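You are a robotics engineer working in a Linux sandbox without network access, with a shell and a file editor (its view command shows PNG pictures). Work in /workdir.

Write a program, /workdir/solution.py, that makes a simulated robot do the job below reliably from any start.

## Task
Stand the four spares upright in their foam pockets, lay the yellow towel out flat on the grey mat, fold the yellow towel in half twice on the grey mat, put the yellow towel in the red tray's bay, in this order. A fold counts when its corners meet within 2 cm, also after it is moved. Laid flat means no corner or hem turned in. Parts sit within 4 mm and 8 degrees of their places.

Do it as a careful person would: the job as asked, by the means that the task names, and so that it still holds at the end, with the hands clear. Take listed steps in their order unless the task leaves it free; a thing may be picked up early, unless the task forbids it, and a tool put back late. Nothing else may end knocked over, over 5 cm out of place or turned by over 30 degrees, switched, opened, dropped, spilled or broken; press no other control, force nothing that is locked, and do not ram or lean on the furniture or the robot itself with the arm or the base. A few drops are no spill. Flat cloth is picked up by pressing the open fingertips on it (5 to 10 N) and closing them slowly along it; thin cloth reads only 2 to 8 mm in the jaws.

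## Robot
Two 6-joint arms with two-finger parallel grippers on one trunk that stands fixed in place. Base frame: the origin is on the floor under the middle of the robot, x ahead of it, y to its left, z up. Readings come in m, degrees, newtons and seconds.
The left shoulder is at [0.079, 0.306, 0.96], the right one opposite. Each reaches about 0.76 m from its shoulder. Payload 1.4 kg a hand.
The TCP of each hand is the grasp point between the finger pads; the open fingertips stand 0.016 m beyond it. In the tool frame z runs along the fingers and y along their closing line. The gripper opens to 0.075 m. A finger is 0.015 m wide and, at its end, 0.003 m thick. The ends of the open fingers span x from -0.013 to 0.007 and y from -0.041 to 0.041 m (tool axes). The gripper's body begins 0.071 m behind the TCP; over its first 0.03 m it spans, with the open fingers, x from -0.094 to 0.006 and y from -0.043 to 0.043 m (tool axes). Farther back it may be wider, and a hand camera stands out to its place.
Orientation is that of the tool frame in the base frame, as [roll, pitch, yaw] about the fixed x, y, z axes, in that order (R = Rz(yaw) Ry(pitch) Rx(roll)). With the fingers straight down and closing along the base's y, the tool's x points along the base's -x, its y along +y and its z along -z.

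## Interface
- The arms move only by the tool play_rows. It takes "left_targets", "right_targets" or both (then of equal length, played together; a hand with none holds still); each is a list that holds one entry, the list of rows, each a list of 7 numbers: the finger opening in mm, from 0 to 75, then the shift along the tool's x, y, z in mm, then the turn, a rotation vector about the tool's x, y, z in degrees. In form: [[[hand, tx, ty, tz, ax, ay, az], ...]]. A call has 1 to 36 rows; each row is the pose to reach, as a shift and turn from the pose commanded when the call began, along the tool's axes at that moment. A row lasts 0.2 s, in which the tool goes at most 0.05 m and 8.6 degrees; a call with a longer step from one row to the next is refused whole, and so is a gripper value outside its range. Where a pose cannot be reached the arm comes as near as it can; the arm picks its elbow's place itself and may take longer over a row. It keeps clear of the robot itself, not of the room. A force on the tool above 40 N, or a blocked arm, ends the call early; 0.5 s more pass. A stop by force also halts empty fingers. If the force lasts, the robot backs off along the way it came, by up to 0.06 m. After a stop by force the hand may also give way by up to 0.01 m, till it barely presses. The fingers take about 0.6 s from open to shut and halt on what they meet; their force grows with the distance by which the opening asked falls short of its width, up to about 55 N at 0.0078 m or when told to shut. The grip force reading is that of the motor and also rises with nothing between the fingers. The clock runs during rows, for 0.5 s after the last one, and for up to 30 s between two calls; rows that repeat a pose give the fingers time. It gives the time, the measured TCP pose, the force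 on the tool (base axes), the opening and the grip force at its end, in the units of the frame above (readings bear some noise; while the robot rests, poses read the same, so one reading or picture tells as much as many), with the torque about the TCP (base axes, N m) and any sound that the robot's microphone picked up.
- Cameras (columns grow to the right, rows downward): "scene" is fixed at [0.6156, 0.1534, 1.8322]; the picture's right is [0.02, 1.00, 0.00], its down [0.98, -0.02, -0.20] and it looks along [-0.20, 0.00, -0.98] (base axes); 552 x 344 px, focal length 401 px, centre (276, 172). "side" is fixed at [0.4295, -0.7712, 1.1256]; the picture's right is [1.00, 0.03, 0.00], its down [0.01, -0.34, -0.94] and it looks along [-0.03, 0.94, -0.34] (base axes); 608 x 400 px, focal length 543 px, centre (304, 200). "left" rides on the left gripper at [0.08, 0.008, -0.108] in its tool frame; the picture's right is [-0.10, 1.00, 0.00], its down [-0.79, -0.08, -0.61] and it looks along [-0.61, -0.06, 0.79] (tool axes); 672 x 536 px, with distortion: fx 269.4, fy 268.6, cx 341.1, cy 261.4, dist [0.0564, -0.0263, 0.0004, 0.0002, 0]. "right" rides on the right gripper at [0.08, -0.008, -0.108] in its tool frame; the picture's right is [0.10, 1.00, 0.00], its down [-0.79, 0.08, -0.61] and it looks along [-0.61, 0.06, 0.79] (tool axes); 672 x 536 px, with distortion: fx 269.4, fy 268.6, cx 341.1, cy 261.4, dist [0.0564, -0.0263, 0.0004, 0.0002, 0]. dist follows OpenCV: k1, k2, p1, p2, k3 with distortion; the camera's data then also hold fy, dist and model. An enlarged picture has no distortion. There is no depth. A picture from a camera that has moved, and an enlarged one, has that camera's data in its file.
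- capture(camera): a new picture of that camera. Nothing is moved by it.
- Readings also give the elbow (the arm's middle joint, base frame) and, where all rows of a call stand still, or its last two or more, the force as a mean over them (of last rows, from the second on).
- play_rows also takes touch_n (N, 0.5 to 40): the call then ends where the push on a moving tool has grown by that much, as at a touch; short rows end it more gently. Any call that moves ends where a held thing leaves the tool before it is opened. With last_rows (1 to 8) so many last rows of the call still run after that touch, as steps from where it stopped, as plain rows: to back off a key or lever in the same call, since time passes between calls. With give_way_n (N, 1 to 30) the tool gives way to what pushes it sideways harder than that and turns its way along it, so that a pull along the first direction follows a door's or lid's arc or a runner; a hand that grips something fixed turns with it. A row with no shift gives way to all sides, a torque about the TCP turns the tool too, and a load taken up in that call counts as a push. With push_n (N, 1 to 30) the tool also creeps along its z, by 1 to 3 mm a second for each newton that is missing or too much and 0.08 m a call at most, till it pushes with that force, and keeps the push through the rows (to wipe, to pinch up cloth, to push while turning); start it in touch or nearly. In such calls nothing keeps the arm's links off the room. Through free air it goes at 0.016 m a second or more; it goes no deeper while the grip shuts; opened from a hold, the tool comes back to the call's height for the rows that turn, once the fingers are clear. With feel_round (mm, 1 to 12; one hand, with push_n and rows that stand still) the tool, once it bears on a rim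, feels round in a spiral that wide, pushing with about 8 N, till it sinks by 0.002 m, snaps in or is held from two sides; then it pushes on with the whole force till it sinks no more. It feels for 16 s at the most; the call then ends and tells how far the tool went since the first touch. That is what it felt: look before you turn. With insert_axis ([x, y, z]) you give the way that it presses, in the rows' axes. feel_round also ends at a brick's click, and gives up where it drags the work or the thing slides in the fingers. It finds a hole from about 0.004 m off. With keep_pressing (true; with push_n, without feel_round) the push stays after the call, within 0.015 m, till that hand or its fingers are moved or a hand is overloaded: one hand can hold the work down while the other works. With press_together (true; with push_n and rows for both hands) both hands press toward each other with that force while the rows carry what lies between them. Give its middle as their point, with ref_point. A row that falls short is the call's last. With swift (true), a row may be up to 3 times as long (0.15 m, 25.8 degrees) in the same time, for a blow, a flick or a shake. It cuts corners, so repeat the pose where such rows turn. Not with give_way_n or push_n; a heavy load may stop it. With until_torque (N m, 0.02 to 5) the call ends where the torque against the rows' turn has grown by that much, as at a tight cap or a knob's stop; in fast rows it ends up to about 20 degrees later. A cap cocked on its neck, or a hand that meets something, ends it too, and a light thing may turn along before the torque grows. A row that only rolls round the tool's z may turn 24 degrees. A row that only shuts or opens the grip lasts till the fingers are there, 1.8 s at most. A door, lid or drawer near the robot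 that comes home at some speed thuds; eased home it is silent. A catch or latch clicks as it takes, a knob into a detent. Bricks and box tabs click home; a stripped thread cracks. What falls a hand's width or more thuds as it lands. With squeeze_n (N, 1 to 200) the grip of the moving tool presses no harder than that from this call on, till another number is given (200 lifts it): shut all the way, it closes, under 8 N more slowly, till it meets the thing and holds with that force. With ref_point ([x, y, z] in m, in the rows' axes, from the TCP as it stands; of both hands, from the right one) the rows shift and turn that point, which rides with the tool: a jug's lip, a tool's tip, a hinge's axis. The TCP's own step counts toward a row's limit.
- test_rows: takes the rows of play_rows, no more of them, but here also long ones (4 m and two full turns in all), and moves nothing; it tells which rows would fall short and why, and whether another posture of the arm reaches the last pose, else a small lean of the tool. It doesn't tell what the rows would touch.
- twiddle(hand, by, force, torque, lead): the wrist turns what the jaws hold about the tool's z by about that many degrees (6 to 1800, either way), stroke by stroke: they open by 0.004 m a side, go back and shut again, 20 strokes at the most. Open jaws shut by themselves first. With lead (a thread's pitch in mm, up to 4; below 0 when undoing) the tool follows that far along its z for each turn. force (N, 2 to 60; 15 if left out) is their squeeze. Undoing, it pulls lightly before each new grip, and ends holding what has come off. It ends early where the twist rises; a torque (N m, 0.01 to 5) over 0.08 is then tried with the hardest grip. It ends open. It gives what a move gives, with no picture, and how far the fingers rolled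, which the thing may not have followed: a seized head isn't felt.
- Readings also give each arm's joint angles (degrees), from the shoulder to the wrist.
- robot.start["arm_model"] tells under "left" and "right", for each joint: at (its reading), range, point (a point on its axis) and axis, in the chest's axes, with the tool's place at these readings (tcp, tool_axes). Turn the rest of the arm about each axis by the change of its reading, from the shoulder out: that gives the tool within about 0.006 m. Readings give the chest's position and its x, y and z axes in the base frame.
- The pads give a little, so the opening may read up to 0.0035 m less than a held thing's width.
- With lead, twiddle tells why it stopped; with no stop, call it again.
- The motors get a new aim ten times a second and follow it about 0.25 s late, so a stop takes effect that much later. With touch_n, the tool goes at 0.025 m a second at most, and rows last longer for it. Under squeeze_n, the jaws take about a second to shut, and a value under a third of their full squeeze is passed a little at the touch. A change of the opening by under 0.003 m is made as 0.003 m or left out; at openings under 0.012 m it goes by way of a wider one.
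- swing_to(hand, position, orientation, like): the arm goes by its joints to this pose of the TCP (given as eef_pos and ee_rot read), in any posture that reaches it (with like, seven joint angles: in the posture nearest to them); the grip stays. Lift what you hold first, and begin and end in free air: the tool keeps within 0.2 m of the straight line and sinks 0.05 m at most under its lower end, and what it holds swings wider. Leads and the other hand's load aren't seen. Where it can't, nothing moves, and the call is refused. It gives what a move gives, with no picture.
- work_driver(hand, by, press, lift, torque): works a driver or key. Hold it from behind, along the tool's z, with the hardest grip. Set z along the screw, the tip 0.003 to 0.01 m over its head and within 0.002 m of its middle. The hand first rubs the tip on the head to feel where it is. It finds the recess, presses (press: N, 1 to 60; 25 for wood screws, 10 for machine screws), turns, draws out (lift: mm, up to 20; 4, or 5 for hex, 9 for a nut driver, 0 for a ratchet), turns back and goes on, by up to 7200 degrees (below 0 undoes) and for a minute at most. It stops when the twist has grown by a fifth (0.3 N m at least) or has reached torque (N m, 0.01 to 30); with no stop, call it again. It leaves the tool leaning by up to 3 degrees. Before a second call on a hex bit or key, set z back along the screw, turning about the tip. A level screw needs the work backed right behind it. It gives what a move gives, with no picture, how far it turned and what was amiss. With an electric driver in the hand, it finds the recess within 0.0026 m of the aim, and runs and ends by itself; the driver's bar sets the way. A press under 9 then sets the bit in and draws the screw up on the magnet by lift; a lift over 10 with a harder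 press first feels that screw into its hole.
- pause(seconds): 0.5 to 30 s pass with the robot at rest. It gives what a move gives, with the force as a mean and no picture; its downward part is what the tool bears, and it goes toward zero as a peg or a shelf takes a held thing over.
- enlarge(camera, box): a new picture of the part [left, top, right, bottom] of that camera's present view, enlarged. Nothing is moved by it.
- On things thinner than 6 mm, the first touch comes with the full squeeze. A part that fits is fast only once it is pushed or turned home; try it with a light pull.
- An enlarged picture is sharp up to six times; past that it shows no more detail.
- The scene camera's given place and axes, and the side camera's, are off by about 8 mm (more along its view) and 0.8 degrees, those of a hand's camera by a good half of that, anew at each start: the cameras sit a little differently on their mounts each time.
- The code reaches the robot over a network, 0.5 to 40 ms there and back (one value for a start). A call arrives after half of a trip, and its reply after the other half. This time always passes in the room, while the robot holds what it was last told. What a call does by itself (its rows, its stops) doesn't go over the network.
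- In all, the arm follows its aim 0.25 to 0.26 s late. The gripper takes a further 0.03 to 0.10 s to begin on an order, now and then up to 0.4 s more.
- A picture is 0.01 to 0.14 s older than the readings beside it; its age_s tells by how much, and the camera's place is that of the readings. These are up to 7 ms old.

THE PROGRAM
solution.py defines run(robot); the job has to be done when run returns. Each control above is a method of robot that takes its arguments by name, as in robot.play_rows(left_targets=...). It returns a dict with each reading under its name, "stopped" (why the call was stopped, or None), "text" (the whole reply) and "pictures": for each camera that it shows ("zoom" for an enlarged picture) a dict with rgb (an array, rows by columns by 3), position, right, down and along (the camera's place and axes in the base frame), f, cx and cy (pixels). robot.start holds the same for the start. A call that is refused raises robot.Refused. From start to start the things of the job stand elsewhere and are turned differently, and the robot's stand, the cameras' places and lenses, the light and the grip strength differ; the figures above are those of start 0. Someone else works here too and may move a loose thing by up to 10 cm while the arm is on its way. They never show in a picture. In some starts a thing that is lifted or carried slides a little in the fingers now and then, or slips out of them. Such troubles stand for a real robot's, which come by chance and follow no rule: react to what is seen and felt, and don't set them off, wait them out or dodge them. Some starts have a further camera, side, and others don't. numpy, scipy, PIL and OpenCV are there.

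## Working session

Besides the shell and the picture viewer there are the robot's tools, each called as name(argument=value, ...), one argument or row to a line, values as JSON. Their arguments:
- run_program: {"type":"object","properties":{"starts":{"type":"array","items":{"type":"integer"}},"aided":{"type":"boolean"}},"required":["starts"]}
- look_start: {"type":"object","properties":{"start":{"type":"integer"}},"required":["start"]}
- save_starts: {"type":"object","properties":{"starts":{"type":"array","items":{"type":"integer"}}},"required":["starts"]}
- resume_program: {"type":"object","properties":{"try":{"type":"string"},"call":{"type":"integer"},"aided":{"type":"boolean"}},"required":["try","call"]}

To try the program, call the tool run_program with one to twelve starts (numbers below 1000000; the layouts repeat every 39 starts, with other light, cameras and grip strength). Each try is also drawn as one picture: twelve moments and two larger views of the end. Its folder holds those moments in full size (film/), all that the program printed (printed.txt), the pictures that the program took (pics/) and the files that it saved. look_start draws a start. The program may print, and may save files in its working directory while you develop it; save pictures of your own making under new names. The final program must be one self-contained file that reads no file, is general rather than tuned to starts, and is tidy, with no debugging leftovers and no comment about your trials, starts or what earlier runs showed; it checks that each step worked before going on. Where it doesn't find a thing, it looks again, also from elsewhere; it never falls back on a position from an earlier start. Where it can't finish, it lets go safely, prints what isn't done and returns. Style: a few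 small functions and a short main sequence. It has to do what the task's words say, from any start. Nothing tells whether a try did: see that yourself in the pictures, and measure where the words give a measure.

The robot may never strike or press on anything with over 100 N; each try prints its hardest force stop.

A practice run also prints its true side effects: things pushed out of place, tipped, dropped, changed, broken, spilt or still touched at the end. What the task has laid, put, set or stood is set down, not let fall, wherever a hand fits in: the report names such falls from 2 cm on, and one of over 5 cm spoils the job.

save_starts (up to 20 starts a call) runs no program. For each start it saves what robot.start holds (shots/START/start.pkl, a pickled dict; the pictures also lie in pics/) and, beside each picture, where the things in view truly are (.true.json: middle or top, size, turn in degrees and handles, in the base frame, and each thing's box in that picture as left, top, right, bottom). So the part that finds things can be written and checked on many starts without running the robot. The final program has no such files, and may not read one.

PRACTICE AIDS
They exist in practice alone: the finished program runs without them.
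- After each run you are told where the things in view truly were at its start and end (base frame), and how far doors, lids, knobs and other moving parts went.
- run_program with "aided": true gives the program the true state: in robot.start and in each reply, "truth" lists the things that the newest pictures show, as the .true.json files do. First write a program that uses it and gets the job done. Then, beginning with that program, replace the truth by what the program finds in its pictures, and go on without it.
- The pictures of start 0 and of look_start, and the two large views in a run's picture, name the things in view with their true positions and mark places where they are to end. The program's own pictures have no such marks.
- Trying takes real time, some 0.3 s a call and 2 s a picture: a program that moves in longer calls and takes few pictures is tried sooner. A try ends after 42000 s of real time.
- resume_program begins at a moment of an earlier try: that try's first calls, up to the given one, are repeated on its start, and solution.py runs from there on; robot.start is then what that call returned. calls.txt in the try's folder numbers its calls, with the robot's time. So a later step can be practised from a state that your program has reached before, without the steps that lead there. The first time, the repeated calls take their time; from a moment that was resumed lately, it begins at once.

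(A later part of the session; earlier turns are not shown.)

```bash
cd /workdir; ls; wc -l src/*.py; cat src/a_base.py src/c_arm.py
```

```text
dev
mont.py
pics
runs
shots
solution.py
src
start0
v
   130 src/a_base.py
   230 src/b_sight.py
   378 src/c_arm.py
    64 src/d_room.py
   222 src/e_spare_sight.py
   140 src/f_spare_plans.py
   275 src/g_spare_moves.py
   103 src/h_outline.py
   217 src/i_cloth.py
   183 src/j_towel.py
   110 src/k_folds.py
    96 src/l_main.py
  2148 total
"""Stands four spares in their foam pockets, then spreads, folds and stows the yellow towel."""
import contextlib
import copy
import functools
import itertools

import cv2
import numpy as np
from scipy import ndimage
from scipy.optimize import lsq_linear
from scipy.spatial.transform import Rotation
import pickle, time  #dbg
LOG = []  #dbg
def note(*words):  #dbg
    if not LOG: LOG.append(open('log.txt', 'a', buffering=1)); np.set_printoptions(precision=4, suppress=True, linewidth=220)  #dbg
    print(*words, file=LOG[0])  #dbg

HANDS = ("left", "right")
SIDE, OTHER = {"left": 1, "right": -1}, {"left": "right", "right": "left"}
X, Y, Z = np.eye(3)

# Sizes in metres.
TABLE, TABLE_SIZE, TABLE_SHIFT = 0.735, (0.58, 1.2), 0.05
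MAT_SIZE = (0.45, 0.70)
TRAY_SIZE, TRAY_RIM = (0.36, 0.23), TABLE + 0.030
BAY_SIZE, BAY_SHIFT, BAY_FLOOR = (0.27, 0.224), 0.042, TABLE + 0.004
FOAM_SIZE, FOAM_SHIFT, FOAM_TOP, POCKET_FLOOR = (0.084, 0.224), -0.135, TABLE + 0.020, TABLE + 0.006
BOARD_SIZE, BOARD_TOP = (0.32, 0.13), TABLE + 0.009
DECK_SIZE, DECK_TOP, TRAVEL = (0.35, 0.88), 0.865, 0.91
FINGERTIP = 0.016

PATIENCE = 1000  # seconds after which the towel is not begun anew


class Trouble(Exception):
    """A step could not be done."""


# ---------------------------------------------------------------- geometry

def norm(v):
    return float(np.linalg.norm(v))


def first(items):
    return items[0]


def unit(v):
    return np.asarray(v, float) / max(norm(v), 1e-9)


def turn(vector):
    return cv2.Rodrigues(np.asarray(vector, float))[0]


def angle_of(R):
    return Rotation.from_matrix(R).as_rotvec()


def aligned(a, b):
    """The least turn that brings direction a to direction b."""
    return turn(unit(np.cross(a, b)) * np.arctan2(norm(np.cross(a, b)), a @ b))


def heading(yaw):
    return np.array([np.cos(yaw), np.sin(yaw), 0.0])


def bearing(v):
    return float(np.arctan2(v[1], v[0]))


def at_height(p, z):
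    return np.array([p[0], p[1], z], float)


def tilt(axis):
    return float(np.arccos(np.clip(axis[2], -1, 1)))


def compose(a, b):
    """Pose b, which is given in the frame of pose a, in the base frame."""
    return a[0] + a[1] @ b[0], a[1] @ b[1]


def inverse(pose):
    return -pose[1].T @ pose[0], pose[1].T


def placed(pose, points):
    return pose[0] + points @ pose[1].T


def raised(pose, height):
    return pose[0] + height * Z, pose[1]


def shifted(pose, change, pivot):
    """A pose moved by change[:3] and turned about the pivot by change[3:]."""
    Q = turn(change[3:])
    return pivot + change[:3] + Q @ (pose[0] - pivot), Q @ pose[1]


def hand_down(closing, pitch=0.0):
    """The tool with its fingers down and closing along a level line, pitched about that line."""
    y = unit(at_height(closing, 0))
    return turn(-y * pitch) @ np.c_[np.cross(y, -Z), y, -Z]


class Rect:
    """A level rectangle; its first axis points along yaw."""

    def __init__(self, centre, yaw, size):
        self.centre, self.yaw, self.size = np.array(centre, float), yaw, np.array(size, float)
        self.axes = turn(Z * yaw)
        self.pose = self.centre, self.axes

    def point(self, a, b, up=0.0):
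        return self.centre + self.axes @ [a, b, up]

    def local(self, points):
        return (np.asarray(points) - self.centre) @ self.axes

    def outside(self, points):
        """How far points lie beyond the outline; negative inside."""
        return (np.abs(self.local(points)[..., :2]) - self.size / 2).max(-1)

    def corners(self):
        return np.array([self.point(*self.size * signs / 2) for signs in ((-1, -1), (1, -1), (1, 1), (-1, 1))])


# ---------------------------------------------------------------- arms

JOINTS = [0, 1, 3, 4, 5, 6]
BACKLASH = np.radians([0.22, 0.0, 0.0, 0.2, 0.0, 0.47])
SLACK = np.radians([0.3, 1.32, 0.95, 0.8, 0.5, 0.5]) + BACKLASH  # how far a joint trails its command
STIFFNESS = np.array([80.0, 80.0, 80.0, 10.0, 10.0, 10.0])       # N m per radian
CAMERA = np.array([0.087, 0.0, -0.133])                          # in tool axes, from the fingertips


class Chain:
    """The kinematics of one arm, up to the middle between its fingertips."""

    def __init__(self, start, hand, error=np.zeros(12)):
        model, chest = start["arm_model"][hand], np.array(start["chest position"])
        points, axes = np.array(model["point"])[JOINTS] + chest, np.array(model["axis"])[JOINTS]
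        tool = Rotation.from_matrix(np.transpose(model["tool_axes"])).as_matrix()
        self.home = np.radians(model["at"])[JOINTS] - error[:6]
        self.range = np.radians(model["range"])[JOINTS].T
        self.safe = self.range + np.radians([[1, 1, 20, 1, 1, 1], [-1] * 6])
        self.easy = self.range + np.radians([[4, 4, 30, 4, 4, 4], [-4] * 6])
        self.tip = shifted((model["tcp"] + chest + FINGERTIP * tool[:, 2], tool), error[6:], points[0])
        self.points = np.array([shifted((p, tool), error[6:], points[0])[0] for p in points])
        self.axes = np.array([turn(error[9:]) @ unit(a) for a in axes])

    def links(self, q):
        """The fingertip pose at these joint angles, and the places and axes of the joints."""
        R, t, points, axes = np.eye(3), np.zeros(3), [], []
        for point, axis, angle in zip(self.points, self.axes, q - self.home):
            points.append(R @ point + t)
            axes.append(R @ axis)
            R = R @ turn(axis * angle)
            t = points[-1] - R @ point
        return compose((t, R), self.tip), np.array(points), axes

    def pose(self, q):
        """The fingertip pose at these joint angles, and its Jacobian."""
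        pose, points, axes = self.links(q)
        return pose, np.c_[np.cross(axes, pose[0] - points), axes].T

    def solve(self, goal, q=None, limits=None):
        """Joint angles that reach the goal's position and, as nearly as the arm can, its orientation."""
        low, high = self.easy if limits is None else limits
        q = np.clip(self.guess(goal) if q is None else q, low, high)
        for weights in np.repeat([[1.0, 0.02], [1.0, 0.007]], 3, axis=1):
            for _ in range(30):
                (p, R), J = self.pose(q)
                error = np.r_[weights * np.r_[goal[0] - p, angle_of(goal[1] @ R.T)], np.zeros(6)]
                slopes = np.r_[J * weights[:, None], 0.07 * weights[3] * np.eye(6)]
                step = lsq_linear(slopes, error, (low - q, high - q), "bvls").x
                q = q + step * min(1, 0.3 / (np.abs(step).max() + 1e-9))
                if np.abs(step).max() < 3e-4:
                    break
        return q

    def guess(self, goal):
        q = np.radians([0.0, 45, 80, 50, 90, 0])
        q[0] = bearing(goal[0] - self.points[0]) * self.axes[0, 2]
        (_, R), J = self.pose(q)
        q[5] = angle_of(goal[1] @ R.T) @ J[3:, 5]
        return q


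class Arm:
    """One arm: its readings, what it was last told, and what its camera has shown of its errors."""

    def __init__(self, start, hand):
        self.start, self.hand = start, hand
        self.stated = self.true = Chain(start, hand)
        self.base = self.stated.points[0]
        # Errors of the six joints, of the base's pose and of the camera's mount.
        self.error = np.zeros(18)
        self.doubt = spread([0.015] + [0.035] * 5, [0.015, 0.015, 0.004], [0.004, 0.004, 0.012],
                            [0.005] * 3, [0.006] * 3)
        self.play, self.strain, self.sag = np.zeros(6), np.zeros(6), np.radians([0, -0.22, -0.25, 0, 0, 0])
        self.read(start)
        self.command, self.aim, self.q_seen = self.reading, self.pose, self.q
        self.opening, self.grey, self.stuck, self.blocked = 0.075, None, False, []
        self.leftmost = 0.58  # how far the joints may go toward the wall, until the bench has been seen

    def read(self, reply):
        R = Rotation.from_euler("xyz", reply[self.hand + "_ee_rot"], degrees=True).as_matrix()
        self.reading = reply[self.hand + "_eef_pos"] + FINGERTIP * R[:, 2], R
        self.angles = [float(angle) for angle in reply[self.hand + "_joint angles"]]
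        self.q = self.stated.solve(self.reading, np.radians(self.angles)[JOINTS], self.stated.range) - self.play
        self.pose = self.true.pose(self.q)[0]
        self.width, self.squeeze = reply[self.hand + "_grip_width"], reply[self.hand + "_gripper_force"]
        self.force = np.array(reply[self.hand + "_force"])  #dbg

    def off_the_wall(self, q):
        """These joint angles, or others that shift the hand far enough to keep its wrist and camera off the wall."""
        (p, R), points, _ = self.true.links(q)
        excess = max(points[:, 1].max(), (p + R @ CAMERA)[1] - 0.01) - self.leftmost
        return self.true.solve((p - excess * Y, R), q, self.true.safe) if excess > 0 else q

    def reaches(self, goal, slant=0.02):
        (p, R), _ = self.true.pose(self.off_the_wall(self.true.solve(goal)))
        return norm(p - goal[0]) < 0.002 and norm(angle_of(R @ goal[1].T)) < slant

    def commands(self, path, forces):
        """Poses to command so that the soft joints follow the path and press with these forces."""
        lag = self.stated.solve(self.command, self.q, self.stated.range) - self.q - self.strain - self.sag
        lag = np.clip(lag, -1.6 * SLACK, 1.6 * SLACK)
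        low, high, poses = np.minimum(-SLACK, lag), np.maximum(SLACK, lag), []
        for before, q, force in zip([self.q] + path, path, forces):
            lag = np.clip(lag + 12 * (q - before), low, high)
            self.strain = self.true.pose(q)[1][:3].T @ force / STIFFNESS
            told = np.clip(q + lag + self.strain + self.sag, *(self.stated.range + [[0.01], [-0.01]]))
            poses.append(self.stated.pose(told)[0])
        self.play = BACKLASH * np.clip(lag / SLACK, -1, 1)
        return poses

    def row(self, pose, opening):
        (p0, R0), (p, R) = self.command, pose
        shift = R0.T @ (p - p0 - FINGERTIP * (R - R0)[:, 2])
        return np.r_[opening * 1000, shift * 1000, np.degrees(angle_of(R0.T @ R))].tolist()

    def camera(self, picture):
        """The camera's believed pose, and how it depends on the errors."""
        (eye, axes), (p, R) = View.stated_pose(picture), self.reading
        mount = R.T @ (eye - p), R.T @ axes
        mount = shifted(mount, self.error[12:], mount[0])
        (p, R), J = self.true.pose(self.q)
        eye = p + R @ mount[0]
        slopes = np.c_[lever(eye - p) @ J, lever(eye - self.base), np.kron(np.eye(2), R)]
        return (eye, R @ mount[1]), slopes

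    def finger_offset(self, pictures):
        """How far from their stated place, in tool axes, the pictures show the ends of the open fingers."""
        view, (p, R) = View(pictures[-1]), self.reading
        light = cv2.GaussianBlur(np.float32([picture["rgb"] for picture in pictures]).max((0, 3)), (0, 0), 0.5)
        ends = np.array([p + R @ [0.007, side * (self.width / 2 + 0.0015), 0] for side in (-1, 1)])
        patch, found = np.stack(np.meshgrid(np.arange(-30, 30, 0.25), np.arange(-26, 36, 0.25)), -1), []
        for pixel in view.project(ends):
            values = view.sample(light, pixel + patch)
            blobs = ndimage.label(values < np.percentile(values, [4, 50]).mean())[0]
            rows, columns = np.nonzero(blobs == np.bincount(blobs[-1], blobs[-1] > 0).argmax())
            found.append(pixel + [patch[0, columns[rows < rows.min() + 6], 0].mean(), patch[rows.min(), 0, 1]])
        a, b = view.rays(found)
        depths = np.linalg.lstsq(np.c_[-a, b], ends[1] - ends[0], rcond=None)[0]
        return R.T @ (view.pose[0] + np.c_[a, b] @ depths / 2 - ends.mean(0))

    def learn_fingers(self, offset):
        slopes = np.c_[np.zeros((3, 12)), -lever(np.array([-0.075, 0, 0.124]))[:3]]
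        left_over = spread([0.0006] * 3)
        self.learn(slopes, slopes @ self.doubt @ slopes.T + left_over, offset - slopes @ self.error, left_over)

    def learn(self, slopes, prior, change, left_over):
        """Kalman update from a fit that began with this prior and ended at change with left_over doubt."""
        gain = self.doubt @ slopes.T @ np.linalg.inv(prior)
        self.error = self.error + gain @ change
        self.doubt = self.doubt - gain @ (prior - left_over) @ gain.T
        self.true = Chain(self.start, self.hand, self.error[:12])
        self.pose = self.true.pose(self.q)[0]


def lever(arm):
    """How a small shift and turn about a pivot move a point at this distance from it."""
    return np.block([[np.eye(3), np.cross(np.eye(3), arm).T], [np.zeros((3, 3)), np.eye(3)]])


def between(a, b, share):
    return a[0] + (b[0] - a[0]) * share, a[1] @ turn(angle_of(a[1].T @ b[1]) * share)


def around(base, a, b, share):
    """A point on the way from a to b that swings round the base."""
    start, end = (complex(*(p - base)[:2]) for p in (a, b))
    swung = np.angle(start) + share * np.angle(end / start)
    reach = abs(start) + share * (abs(end) - abs(start))
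    return at_height(base + reach * heading(swung), a[2] + share * (b[2] - a[2]))


def rows_needed(a, b):
    return max(norm(b[0] - a[0]) / 0.046, norm(angle_of(a[1].T @ b[1])) / 0.146)


class Rig:
    """The robot: moves both arms in the frame of the bench, and takes located pictures."""

    def __init__(self, robot):
        self.robot, self.t = robot, 0.0
        self.arm = {hand: Arm(robot.start, hand) for hand in HANDS}
        self.scene = robot.start["pictures"]["scene"]
        self.bench, self.terrain, self.spares, self.missed = None, None, make_spares(), []

    def call(self, control, **arguments):
        try:
            reply = getattr(self.robot, control)(**arguments)
        except self.robot.Refused as refusal:
            raise Trouble(f"the robot refused {control}: {refusal}") from refusal
        if "left_eef_pos" in reply:
            for arm in self.arm.values():
                arm.read(reply)
                if reply.get("stopped"):
                    arm.command, arm.strain = arm.reading, np.zeros(6)
        self.last = reply  #dbg
        self.t = reply.get("t", self.t)
        if "truth" in reply: self.truth = {**getattr(self, "truth", {}), **{t["name"]: t for t in reply["truth"]}}  #dbg
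        return reply

    def play(self, paths, openings=None, forces=None, **options):
        """Follows joint paths of equal length."""
        count = len(next(iter(paths.values())))
        plans, rows = {}, {hand: [] for hand in paths}
        for hand, path in paths.items():
            arm = self.arm[hand]
            push = np.broadcast_to((forces or {}).get(hand, 0.0), (count, 3))
            plans[hand] = [arm.command] + arm.commands(path, push)
            arm.aim = arm.true.pose(path[-1])[0]
        for i in range(count):
            parts = int(max(rows_needed(*plan[i:i + 2]) for plan in plans.values())) + 1
            for hand, plan in plans.items():
                opening = openings[hand][i] if openings else self.arm[hand].opening
                rows[hand] += [(between(*plan[i:i + 2], (k + 1) / parts), opening) for k in range(parts)]
        while rows[hand]:
            turned = [max(norm(self.arm[h].row(*rows[h][k])[4:]) for h in rows) for k in range(len(rows[hand]))]
            length = min(36, np.argmax(np.r_[turned, 180] > 165))
            self.send({h: r[:length] for h, r in rows.items()}, **options)
            rows = {h: r[length:] for h, r in rows.items()}
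        for hand in paths: a = self.arm[hand]; note(f"   t={self.t} {hand} p={a.pose[0]} e={np.round((a.pose[0] - a.aim[0]) * 1000, 1)} r={np.degrees(angle_of(a.pose[1] @ a.aim[1].T)).round(1)} tilt={np.degrees(tilt(-a.pose[1][:, 2])):.0f} F={a.force} w={a.width} g={a.squeeze} dq={np.degrees(a.q - paths[hand][-1]).round(1)}")  #dbg

    def send(self, rows, **options):
        """Plays one call of poses with openings, and makes sure that it ran to its end."""
        targets = {hand + "_targets": [[self.arm[hand].row(*row) for row in rows[hand]]] for hand in rows}
        reply = self.call("play_rows", **targets, **options)
        short = any("out of reach" in key for key in reply)
        for hand, (*_, (pose, opening)) in rows.items():
            arm = self.arm[hand]
            arm.opening = opening
            if short:
                self.regain(hand)
            elif not reply["stopped"]:
                arm.command = pose
            elif "left the tool" not in reply["stopped"]:
                arm.blocked.append(arm.aim)
            arm.stuck = short
        if short or reply["stopped"]:
            note("SHORT" if short else "STOP", self.t, reply["stopped"], [v for k, v in reply.items() if "out of reach" in k])  #dbg
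            raise Trouble("a move was stopped" if reply["stopped"] else "an arm cannot go there")

    def regain(self, hand):
        """Commands a hand afresh, since a call that fell short leaves its last command unknown.

        If the hand cannot stay where it is, it goes a little up, and outward or to its own side."""
        arm = self.arm[hand]
        (p, R), arm.command, arm.strain = arm.reading, arm.reading, np.zeros(6)
        angles = Rotation.from_matrix(R).as_euler("xyz", degrees=True).tolist()
        outward = unit(unit(at_height(p - arm.base, 0)) + X)
        for shift in (0.004 * Z, 0.03 * Z + 0.02 * outward, 0.03 * Z + 0.04 * SIDE[hand] * Y)[arm.stuck:]:
            with contextlib.suppress(Trouble):
                self.call("swing_to", hand=hand, position=(p + shift - FINGERTIP * R[:, 2]).tolist(),
                          orientation=angles, like=arm.angles)
                arm.command = p + shift, R
                note("   regained", shift)  #dbg
                break

    def move(self, ways, step=0.04, swing=False, opening=None, **options):
        """Takes each hand through its poses: along straight lines, or round its base with swing."""
        ways = {hand: way if isinstance(way, list) else [way] for hand, way in ways.items()}
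        paths = {hand: [self.arm[hand].q] for hand in ways}
        legs = list(zip(*ways.values()))
        for goals in legs:
            ends = {}
            for hand, goal in zip(ways, goals):
                chain = self.arm[hand].true
                ends[hand] = [(q, chain.pose(q)[0]) for q in (paths[hand][-1], chain.solve(goal))]
            length = max(max(norm(b[0] - a[0]) / step, np.abs(q1 - q0).max() / 0.14)
                         for (q0, a), (q1, b) in ends.values())
            shares = np.linspace(0, 1, int(length) + 2)[1:]
            if goals is legs[-1] and length * step > 0.012:
                shares = np.r_[shares[:-1], 1 - shares[0] * np.array([0.4, 0.12, 0])]
            for hand, ((q0, a), (q1, b)) in ends.items():
                chain = self.arm[hand].true
                for share in shares:
                    q, p = q0 + (q1 - q0) * share, a[0] + (b[0] - a[0]) * share
                    if swing:
                        p = around(self.arm[hand].base, a[0], b[0], share)
                    q = chain.solve((p, chain.pose(q)[0][1]), q, chain.safe)
                    paths[hand].append(self.arm[hand].off_the_wall(q))
        for hand in ways if opening is not None else ():
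            self.arm[hand].opening = opening
        self.play({hand: path[1:] for hand, path in paths.items()}, **options)

    def travel(self, goals, height=TRAVEL, **options):
        """Goes up to a safe height, across, and down to the goals."""
        ways = {}
        for hand, (p, R) in goals.items():
            here, turned = self.arm[hand].pose
            ways[hand] = [(at_height(here, max(here[2], height)), turned), (at_height(p, max(p[2], height)), R), (p, R)]
        legs = [k for k in range(3) if k == 1 or any(
            norm(way[k][0] - (way[1][0] if k else self.arm[hand].pose[0])) > 0.005 for hand, way in ways.items())]
        self.move({hand: [way[k] for k in legs] for hand, way in ways.items()}, 0.045, swing=True, **options)

    def settle(self, goals, tolerance):
        """Repeats the move for the hands that have not got there."""
        off = {hand: goal for hand, goal in goals.items() if norm(self.arm[hand].pose[0] - goal[0]) > tolerance}
        if off:
            self.move(off)

    def lift(self, hands, height, **options):
        self.move({h: (self.arm[h].pose[0] + height * Z, self.arm[h].aim[1]) for h in hands}, **options)

    def grip(self, hands, opening, **options):
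        targets = {hand + "_targets": [[[opening * 1000] + [0.0] * 6]] for hand in hands}
        self.call("play_rows", **targets, **options)
        for hand in hands:
            self.arm[hand].opening = opening
        note("   grip", self.t, [(self.arm[h].width, self.arm[h].squeeze) for h in hands], self.last["stopped"])  #dbg

    def park(self, hands=HANDS):
        """Swings the hands aside, out of the scene camera's view of the bench."""
        ways = {}
        for hand in hands:
            out = heading({"left": 1.33, "right": -0.26}[hand])
            goal = at_height(self.arm[hand].base + 0.22 * out, 0.98)
            if norm(self.arm[hand].pose[0] - goal) > 0.02:
                ways[hand] = goal, hand_down(np.cross(Z, out))
        if ways:
            self.travel(ways)

    def look(self, hand):
        """A picture from a hand, located on the bench by its edges; this also corrects the arm's model."""
        arm = self.arm[hand]
        picture = self.call("capture", camera=hand)["pictures"][hand]
        drift = min(1.0, np.abs(arm.q - arm.q_seen).max() / 0.5)
        arm.doubt, arm.q_seen = arm.doubt + drift * spread([0.004] * 6, [0.001] * 3, [0] * 9), arm.q
        pose, slopes = arm.camera(picture)
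        prior = slopes @ arm.doubt @ slopes.T + spread([0.0005] * 3, [0.002] * 3)
        view, edges = View(picture, pose), self.bench.edges(pose[0])
        arm.grey = view.classify(view.find_grey(self.bench.mat.centre, 0.42) if arm.grey is None else arm.grey).grey
        reaches = (48, 32, 20, 12, 6, 3) if np.trace(prior[3:, 3:]) > 0.03 ** 2 else (16, 10, 6, 3)
        change, left_over, agreeing = fit_edges(view, lambda x: (shifted(pose, x, pose[0]), edges), prior, reaches)
        before = arm.pose  #dbg
        if len(agreeing) >= 20:
            arm.learn(slopes, prior, change, left_over)
            view.pose = shifted(pose, change, pose[0])
        note("   look", hand, len(agreeing), "d", ((arm.pose[0] - before[0]) * 1000).round(1), np.degrees(change[3:]).round(1), "sd", (np.sqrt(np.diag(left_over))[:3] * 1000).round(1))  #dbg
        self.keep(picture, view, hand)  #dbg
        return view

    def get_bearings(self):
        """Finds the bench, and from above it where each hand and its fingertips truly are."""
        self.park()
        self.bench = Bench(self.call("capture", camera="scene")["pictures"]["scene"])
        for arm in self.arm.values():
            arm.leftmost = self.bench.table.corners()[2:, 1].min() - 0.05
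        pictures = {hand: [] for hand in HANDS}
        for ahead, aside, up, twist in ((-0.1, 0.16, 0.2, 0.3), (-0.05, 0.15, 0.13, -0.3), (-0.08, 0.15, 0.11, 0.1)):
            middle = self.bench.mat.centre + [ahead, -0.03, up]
            self.move({h: (middle + SIDE[h] * aside * Y, hand_down(heading(np.pi / 2 - SIDE[h] * twist)))
                       for h in HANDS}, 0.045, swing=True, opening=0.075)
            for hand in HANDS:
                pictures[hand].append(self.look(hand).picture)
        for hand, arm in self.arm.items():
            arm.learn_fingers(arm.finger_offset(pictures[hand]))
            note("FINGERS", hand, (arm.finger_offset(pictures[hand]) * 1000).round(1))  #dbg

    def enlarge(self, camera, view, centre, radius):
        """An enlarged picture of what a camera, located by this view, sees around a point."""
        pixels = view.project(centre + radius * np.r_[view.pose[1].T[:2], -view.pose[1].T[:2]])
        box = np.clip([pixels.min(0), pixels.max(0)], 0, view.limit + 1).round().astype(int)
        if (box[1] - box[0]).min() < 10:
            raise Trouble("a place is out of the camera's view")
        picture = self.call("enlarge", camera=camera, box=box.ravel().tolist())["pictures"]["zoom"]
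        pose = view.pose[0], view.pose[1] @ View.stated_pose(view.picture)[1].T @ View.stated_pose(picture)[1]
        closer = View(picture, pose).classify(self.bench.grey if camera == "scene" else view.grey)
        self.keep(picture, closer, "zoom" if camera == "scene" else "near")  #dbg
        return closer

    def overview(self, centre, radius):
        return self.enlarge("scene", View(self.scene, self.bench.eye), centre, radius)

    def keep(self, picture, view, tag):  #dbg
        self.kept = getattr(self, "kept", 0) + 1  #dbg
        pickle.dump(dict(picture=picture, pose=view.pose, grey=view.grey, spares={s.name: s.pose for s in self.spares}, bench=dict(eye=self.bench.eye, **{n: (r.centre, r.yaw, r.size) for n, r in vars(self.bench).items() if isinstance(r, Rect)}), t=self.t, truth=getattr(self, "truth", None), arms={h: dict(pose=a.pose, reading=a.reading, width=a.width, error=a.error) for h, a in self.arm.items()}), open(f"v{self.kept:03d}_{tag}.pkl", "wb"))  #dbg
        note("   view", self.kept, tag)  #dbg
```

```bash
cd /workdir; cat src/b_sight.py src/d_room.py src/l_main.py
```

```text
# ---------------------------------------------------------------- pictures

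GREY, DARK, WHITE, WOOD, RED, PALE, YELLOW, AMBER, GREEN, NAVY, BLUE, UNSEEN = (1 << i for i in range(12))
DULL, ANY = GREY | DARK | WHITE, UNSEEN - 1


class View:
    """A picture with its camera, and a colour class for each pixel."""

    def __init__(self, picture, pose=None):
        self.picture, self.rgb = picture, picture["rgb"].astype(np.float32)
        self.pose = pose or self.stated_pose(picture)
        self.focal = np.array([picture["f"], picture.get("fy", picture["f"])])
        self.middle = np.array([picture["cx"], picture["cy"]]) - 0.5
        self.dist = np.array(picture.get("dist", np.zeros(5)), float)
        self.limit = np.array(self.rgb.shape[1::-1]) - 1

    @staticmethod
    def stated_pose(picture):
        u, _, v = np.linalg.svd(np.c_[picture["right"], picture["down"], picture["along"]])
        return np.array(picture["position"], float), u @ v

    def project(self, points, pose=None):
        eye, R = pose or self.pose
        P = (np.asarray(points, float) - eye) @ R
        flat = np.clip(P[..., :2] / np.maximum(P[..., 2:], 1e-6), -3, 3)
        x, y = flat[..., 0], flat[..., 1]
        r = np.minimum(x * x + y * y, 2.8)
        k1, k2, p1, p2, _ = self.dist
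        g = 1 + k1 * r + k2 * r * r
        bent = [x * g + 2 * p1 * x * y + p2 * (r + 2 * x * x), y * g + p1 * (r + 2 * y * y) + 2 * p2 * x * y]
        return np.stack(bent, -1) * self.focal + self.middle

    def rays(self, pixels):
        K = np.array([[self.focal[0], 0, self.middle[0]], [0, self.focal[1], self.middle[1]], [0, 0, 1]])
        flat = cv2.undistortPoints(np.asarray(pixels, float).reshape(-1, 1, 2), K, self.dist).reshape(-1, 2)
        return np.c_[flat, np.ones(len(flat))] @ self.pose[1].T

    def on_level(self, pixels, z):
        rays = self.rays(pixels)
        return self.pose[0] + rays * ((z - self.pose[0][2]) / rays[:, 2])[:, None]

    def holds(self, pixels, margin=0):
        return ((pixels >= margin) & (pixels <= self.limit - margin)).all(-1)

    def sample(self, image, pixels):
        at = np.asarray(pixels, np.float32)
        grid = at.reshape(-1, at.shape[-2], 2)
        values = cv2.remap(image, grid[..., 0], grid[..., 1], cv2.INTER_LINEAR, borderMode=cv2.BORDER_REPLICATE)
        return values.reshape(at.shape[:-1] + image.shape[2:])

    def classes_at(self, pixels):
        i = np.clip(np.rint(pixels), 0, self.limit).astype(int)
        return np.where(self.holds(pixels), self.classes[i[..., 1], i[..., 0]], UNSEEN)

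    def share(self, rect, colours):
        """How much of a rectangle shows in these colours."""
        points = placed(rect.pose, level_grid(0 * Z, rect.size, 0.005))
        return np.mean(self.classes_at(self.project(points)) & colours > 0)

    def tones(self):
        light = np.log(cv2.GaussianBlur(self.rgb, (0, 0), 0.8) + 4)
        return np.dstack([light[..., 0] - light[..., 1], light[..., 2] - light[..., 1], light[..., 1]])

    def find_grey(self, centre, size):
        """The tone of the mat, which is sought in a square round the centre."""
        pixels = self.project(level_grid(centre, (size, size), 0.016).reshape(-1, 3))
        seen = self.sample(self.tones(), pixels)[self.holds(pixels)]
        seen = seen[(np.abs(seen[:, 0] + 0.06) < 0.15) & (seen[:, 1] > -0.08) & (seen[:, 1] < 0.4)]
        if len(seen) < 10:
            raise Trouble("the mat is not in view")
        return np.median(seen[seen[:, 2] > np.percentile(seen[:, 2], 90) - 0.45], 0)

    def classify(self, grey):
        """Sorts the pixels by their colour relative to that of the mat."""
        self.grey, self.tone = grey, self.tones() - np.float32(grey)
        red, blue, bright = self.tone.transpose(2, 0, 1)
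        rules = {RED: (red > 0.5) & (blue > -0.5) & (bright + red > -1.2), YELLOW: (blue < -0.6) & (red > 0.05),
                 AMBER: (blue < -0.47) & (red > 0.25), GREEN: (red < -0.45) & (blue < -0.25),
                 BLUE: (blue > 0.3) & (blue + 0.55 * red > 0.21) | (blue > 0.42),
                 NAVY: (blue > 0.18) & (red < -0.13), DARK: bright < -0.8, PALE: (red < -0.06) & (blue < -0.05),
                 WOOD: (blue < -0.19) & (red > 0.04), WHITE: (blue < 0.25 * (bright - 0.3).clip(-0.2)) & (red < 0.14)}
        self.classes = np.select(list(rules.values()), list(rules), GREY).astype(np.int16)
        return self

    def edge_offsets(self, pixels, normals, inner, outer, reach):
        """How far along each normal the picture changes from the inner colours to the outer ones.

        Where the outer colours include the inner ones, it has to get brighter."""
        steps = np.arange(-reach - 4, reach + 5)
        probes = pixels[:, None] + steps[None, :, None] * normals[:, None]
        classes, colours = self.classes_at(probes), self.sample(self.rgb, probes)
        before, after = classes & inner[:, None] > 0, classes & outer[:, None] > 0
        slope = np.zeros(classes.shape)
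        slope[:, 1:-1] = np.linalg.norm(colours[:, 2:] - colours[:, :-2], axis=2)
        score = slope / (1 + (steps / (0.7 * reach + 1)) ** 2)
        score[:, 4:-4] *= before[:, 1:-7] & before[:, 2:-6] & after[:, 6:-2] & after[:, 7:-1]
        score[:, 1:-1] *= (inner & ~outer > 0)[:, None] | (colours[:, 2:, 1] > colours[:, :-2, 1])
        rows, peak = np.arange(len(pixels)), score[:, 4:-4].argmax(1) + 4
        a, b, c = (slope[rows, peak + k] for k in (-1, 0, 1))
        return steps[peak] + np.clip(0.5 * (a - c) / np.minimum(a - 2 * b + c, -1e-3), -1, 1), score[rows, peak] > 3


def level_grid(centre, size, step):
    a, b = (np.arange(-s / 2, s / 2 + 1e-6, step) for s in size)
    return centre + np.stack(np.meshgrid(a, b, [0], indexing="ij"), -1)[:, :, 0]


def outline(rect, inner, outer, eye=None, heights=(TABLE,) * 4, step=0.008):
    """Edge samples of a rectangle: rows of point, step to the next, inner and outer colours.

    With an eye, the sides that face it are taken at these heights."""
    rows, corners = [], rect.corners()
    for a, b, height in zip(corners, np.roll(corners, -1, 0), heights):
        points = np.linspace(a, b, round(norm(b - a) / step + 0.1))[1:-1]
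        if eye is not None and (eye - a) @ np.cross(b - a, Z) > 0:
            points[:, 2] = height
        rows.append(np.c_[points, np.tile([*(points[1] - points[0]), inner, outer], (len(points), 1))])
    return np.vstack(rows)


def tray_edges(tray, eye, step=0.008):
    foam = Rect(at_height(tray.point(FOAM_SHIFT, 0), FOAM_TOP), tray.yaw, FOAM_SIZE)
    return np.vstack([outline(tray, RED, DULL | WOOD, eye, step=step),
                      outline(foam, DULL, RED, eye, (TRAY_RIM, BAY_FLOOR, TRAY_RIM, TRAY_RIM), step)])


def fit_edges(view, model, prior, reaches):
    """Finds the parameters with which model(parameters), a camera pose and edge samples, fits the view.

    Returns them with their covariance and the indices of the samples that agree."""
    x, stiffness = np.zeros(len(prior)), np.linalg.inv(prior)
    for reach in reaches:
        pose, edges = model(x)
        pixels = view.project(edges[:, :3], pose)
        along = view.project(edges[:, :3] + 0.1 * edges[:, 3:6], pose) - pixels
        normals = along[:, ::-1] * [-1, 1] / np.linalg.norm(along, axis=1, keepdims=True).clip(1e-9)
        offsets, found = view.edge_offsets(pixels, normals, *edges[:, 6:].T.astype(int), reach)
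        nudged = (model(x + d) for d in np.eye(len(x)) * 1e-6)
        moves = [((view.project(e[:, :3], p) - pixels) * normals).sum(1) / 1e-6 for p, e in nudged]
        misfit, J, step = -offsets[found], np.transpose(moves)[found], np.zeros(len(x))
        for share in (0.5, 0.35, 0.25, 0.18, 0.18):
            error, scale = misfit + J @ step, max(0.6, reach * share)
            weight = 1 / (2 * scale * (1 + (error / scale) ** 2)) ** 2
            H = J.T @ (J * weight[:, None]) + stiffness
            step -= np.linalg.solve(H, J.T @ (weight * error) + stiffness @ (x + step))
        x = x + step
    return x, np.linalg.inv(H), np.flatnonzero(found)[np.abs(misfit + J @ step) < 0.4 * reach]


def spread(*sigmas):
    return np.diag(np.hstack(sigmas).astype(float) ** 2)


def find_rect(view, size, z, own, around):
    """The rectangle of this size, in front of the robot, that best holds its own colours within the others."""
    step, rim = 0.005, 7
    centre = np.array([0.45, 0.1, z])
    cells = np.rint(np.array(size) / step).astype(int)
    best = -np.inf, None
    for yaw in np.radians(np.arange(-60, 61, 3)):
        grid = centre + level_grid(np.zeros(3), (1.4, 1.4), step) @ turn(Z * yaw).T
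        classes = view.classes_at(view.project(grid))
        score = ((classes & own > 0).astype(np.float32) - (classes & around > 0)) * (grid[..., 0] > 0.17)
        inside, ringed = (cv2.boxFilter(score, -1, tuple((cells + k)[::-1].tolist()), normalize=False,
                                        borderType=cv2.BORDER_CONSTANT) for k in (0, 2 * rim))
        total = inside - (ringed - inside).clip(0) - 0.7 * (ringed - inside).clip(max=0)
        peak = np.unravel_index(total.argmax(), total.shape)
        if total[peak] > best[0]:
            best = total[peak], Rect(grid[peak], yaw, size)
    return best[1]


class Bench:
    """Where the mat, the tray and the board lie, and where the scene camera truly is."""

    def __init__(self, picture):
        view = View(picture)
        view.classify(view.find_grey([0.45, 0.1, TABLE], 0.5))
        self.mat = find_rect(view, MAT_SIZE, TABLE, GREY, WOOD)
        self.grey = view.classify(view.find_grey(self.mat.centre, 0.42)).grey
        self.eye = view.pose
        self.find_loose(view)
        self.refine(view, camera=1.0)

    def follow(self, view):
        """Finds the tray and the board anew if a scene view no longer shows them where they were."""
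        strange = (view.share(self.bay, WOOD | GREY) > 0.1, view.share(self.board, WOOD | GREY) > 0.15,
                   view.share(self.foam, RED | WOOD) > 0.15)
        if any(strange):
            note("MOVED", strange)  #dbg
            self.find_loose(view)
        self.refine(view, camera=0.01)

    def find_loose(self, view):
        bay = find_rect(view, np.add(BAY_SIZE, 0.006), TRAY_RIM - 0.012, RED, DULL | WOOD)
        self.tray = Rect(at_height(bay.point(-BAY_SHIFT, 0), TRAY_RIM), bay.yaw, TRAY_SIZE)
        self.board = find_rect(view, BOARD_SIZE, BOARD_TOP, PALE, GREY | WOOD)

    @property
    def table(self):
        return Rect(self.mat.point(TABLE_SHIFT, 0), self.mat.yaw, TABLE_SIZE)

    @property
    def foam(self):
        return Rect(at_height(self.tray.point(FOAM_SHIFT, 0), FOAM_TOP), self.tray.yaw, FOAM_SIZE)

    @property
    def bay(self):
        return Rect(at_height(self.tray.point(BAY_SHIFT, 0), BAY_FLOOR), self.tray.yaw, BAY_SIZE)

    def edges(self, eye, rects=None):
        mat, tray, board = rects or (self.mat, self.tray, self.board)
        return np.vstack([outline(mat, DULL, WOOD), outline(board, PALE | WHITE, GREY | DARK | WOOD),
                          tray_edges(tray, eye)])

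    def refine(self, view, camera):
        def guess(x):
            rects = [Rect(r.centre + [a, b, 0], r.yaw + c, r.size)
                     for r, (a, b, c) in zip((self.mat, self.tray, self.board), x[6:].reshape(3, 3))]
            return shifted(self.eye, x[:6], self.eye[0]), rects

        def model(x):
            pose, rects = guess(x)
            return pose, self.edges(self.eye[0], rects)

        prior = spread([0.01 * camera] * 3, [0.014 * camera] * 3, [0.02, 0.02, 0.05] * 3)
        self.eye, (self.mat, self.tray, self.board) = guess(fit_edges(view, model, prior, (12, 8, 5, 3, 3))[0])


# ---------------------------------------------------------------- room for the hands

@functools.cache
def hand_points(opening):
    """Points on the outside of a hand, in tool axes from the middle between its fingertips."""
    points = list(CAMERA + 0.017 * np.r_[np.eye(3), -np.eye(3)])
    points += [[x, 0, -0.135] for x in (0.02, 0.045)]
    for up in (0.0, 0.008, 0.016, 0.026, 0.04, 0.056, 0.071):
        back, thick = np.interp(up, [0, 0.04, 0.058, 0.071], [0.009, 0.04, 0.06, 0.094]), 0.003 + 0.54 * up
        for x in np.linspace(0.007, -back, 2 + int(back / 0.012)):
            points += [[x, side * (opening / 2 + t), -up] for side in (-1, 1) for t in (0, thick / 2, thick)]
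    points += [[x, y, -0.08] for x in (-0.094, -0.044, 0.006) for y in (-0.043, 0, 0.043)]
    points += [[-0.044 + 0.035 * a, 0.035 * b, -up] for a, b, _ in map(heading, range(6)) for up in (0.13, 0.19)]
    return np.array(points)


class Terrain:
    """A map of the heights on the bench."""

    STEP, MIDDLE, SIZE = 0.002, np.array([0.5, 0.1, TABLE]), (1.0, 1.6)

    def __init__(self, bench, spares):
        self.grid, self.table = level_grid(self.MIDDLE, self.SIZE, self.STEP), bench.table
        walled = np.abs(self.table.local(self.grid)[..., 1]) > TABLE_SIZE[1] / 2 + 0.01
        self.tops = np.where(walled, TABLE + 0.17, TABLE).astype(np.float32)
        for rect in (bench.board, bench.tray, bench.foam, bench.bay, Rect(DECK_TOP * Z, 0, DECK_SIZE)):
            self.cover(rect.corners(), rect.centre[2])
        for spare in spares:
            self.cover(placed(bench.foam.pose, section(spare.size + 0.005) + spare.pocket * Y), POCKET_FLOOR)

    def cells(self, points):
        cells = np.rint((np.asarray(points)[..., :2] - self.grid[0, 0, :2]) / self.STEP).astype(np.int32)
        return np.clip(cells, 0, np.subtract(self.tops.shape, 1), dtype=np.int32)

    def cover(self, points, top):
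        cv2.fillConvexPoly(self.tops, cv2.convexHull(self.cells(points)[:, ::-1].copy()), float(top))

    def heap_up(self, view, colour, height):
        """Adds the heaps of cloth of this colour that a view shows."""
        mask = (view.classes_at(view.project(self.grid + 0.015 * Z)) & colour > 0).astype(np.uint8)
        mask = cv2.morphologyEx(mask, cv2.MORPH_CLOSE, np.ones((5, 5)))
        depth = cv2.distanceTransform(cv2.morphologyEx(mask, cv2.MORPH_OPEN, np.ones((13, 13))), cv2.DIST_L2, 3)
        self.tops = np.maximum(self.tops, TABLE + np.minimum(height, np.sqrt(depth * self.STEP * 2.2 * height)))

    def including(self, spares):
        terrain = copy.copy(self)
        terrain.tops = self.tops.copy()
        for points in (placed(spare.pose, spare.hull) for spare in spares if spare.pose):
            terrain.cover(points, points[:, 2].max())
        return terrain

    def at(self, points):
        cells = self.cells(points)
        return self.tops[cells[..., 0], cells[..., 1]]

    def gaps(self, points, margin=0.0):
        """How high points are above the highest ground within a margin."""
        shifts = margin * np.array([X, Y, -X, -Y]) if margin else [0.0]
        return points[..., 2] - np.max([self.at(points + shift) for shift in shifts], 0)

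    def hides(self, points):
        return self.gaps(points, 0.006) < -0.004


# ---------------------------------------------------------------- the job

def misfit(rig, box, signs, layers, covered):
    """How far apart the layers' corners lie at a corner of the towel's box, the covered ones included."""
    corner, (a, b) = box.point(*box.size * signs / 2), -box.axes.T[:2] * np.reshape(signs, (2, 1))
    corner[2] = BAY_FLOOR if rig.bench.bay.outside(corner) < 0 else TABLE
    points = stacked_corners(rig.overview(corner + 0.03 * (a + b), 0.08), corner, a, b, layers)
    seen = max(norm((p - q)[:2]) for p in points for q in points)  #dbg
    points += [point for point in covered if norm(point - corner) < 0.08]
    measured(rig, corner, layers, seen, points)  #dbg
    return max(norm((p - q)[:2]) for p in points for q in points)


def is_folded(rig, outline, size, covered, tolerance):
    """Whether the towel shows as a full rectangle of this size, whose loose corners meet."""
    box = outline.box()
    excess = np.sort(box.size) - size
    note("folded?", (excess * 1000).round(1), round(outline.area / np.prod(box.size), 3))  #dbg
    if excess.min() < -0.012 or excess.max() > tolerance or outline.area < 0.86 * np.prod(box.size):
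        return False
    loose = loose_corners(box)
    return all(misfit(rig, box, signs, 4 // len(loose), covered) < tolerance for signs in loose)


def next_step(rig, outline, steps, covered):
    """The step that the towel needs as it lies after these steps, or None if it is done."""
    last, tolerance = steps[-1], 0.016 + 0.001 * steps.count(fold_away)
    if rig.bench.bay.outside(outline.points).max() < 0.004 and last is stow:
        return None if is_folded(rig, outline, BUNDLE, covered, tolerance + 0.003) else spread_towel
    if rig.bench.mat.outside(outline.points).max() < 0.003:
        if last in (fold_across, turn_bundle, stow) and is_folded(rig, outline, BUNDLE, covered, tolerance + 0.002):
            return stow if outline.box().size[0] > outline.box().size[1] else turn_bundle
        if last in (fold_away, fold_across) and is_folded(rig, outline, STRIP, covered, tolerance):
            return fold_across
        if lies_flat(outline):
            return fold_away
    return spread_towel


def map_for_cloth(rig):
    wide = rig.overview(rig.bench.mat.centre, 0.5)
    rig.bench.follow(wide)
    rig.terrain = Terrain(rig.bench, rig.spares).including(rig.spares)
    rig.terrain.heap_up(wide, NAVY, 0.14)


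def put_towel_away(rig):
    """Spreads, folds and stows the towel, and starts over where a look shows that a step has failed."""
    steps, covered = [None], []
    for _ in range(30):
        try:
            put_down(rig)
            outline = see_towel(rig)
            map_for_cloth(rig)
            step, covered = next_step(rig, outline, steps, covered), []
            inspect(rig, steps[-1], outline)  #dbg
            if step is None:
                return True
            steps.append(spread_towel if steps[-3:] == [step] * 3 else step)
            if steps[-1] is spread_towel and rig.t > PATIENCE:
                break
            note("STEP", steps[-1].__name__, rig.t)  #dbg
            covered = steps[-1](rig, outline) or []
        except Trouble as trouble:
            print("Trying again:", trouble)
            note("TROUBLE", rig.t, trouble)  #dbg
    return False


def clear_hands(rig):
    """Sets down what is still held, opens the hands and takes them aside."""
    with contextlib.suppress(Trouble):
        put_down(rig)
    with contextlib.suppress(Trouble):
        rig.grip(HANDS, 0.04)
        rig.park()


def run(robot):
    rig, spares_stand, towel_stowed = Rig(robot), False, False
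    try:
        rig.get_bearings()
        spares_stand = stand_spares(rig)
        towel_stowed = spares_stand and put_towel_away(rig)
        note("RESULT", spares_stand, towel_stowed, rig.t)  #dbg
        spares_stand = spares_stand and stand_spares(rig)
    except Trouble as trouble:
        print("Giving up:", trouble)
    finally:
        clear_hands(rig)
    if not spares_stand:
        print("Not done: not all four spares stand in their pockets.")
    if not towel_stowed:
        print("Not done: the towel does not lie folded in the bay.")
```

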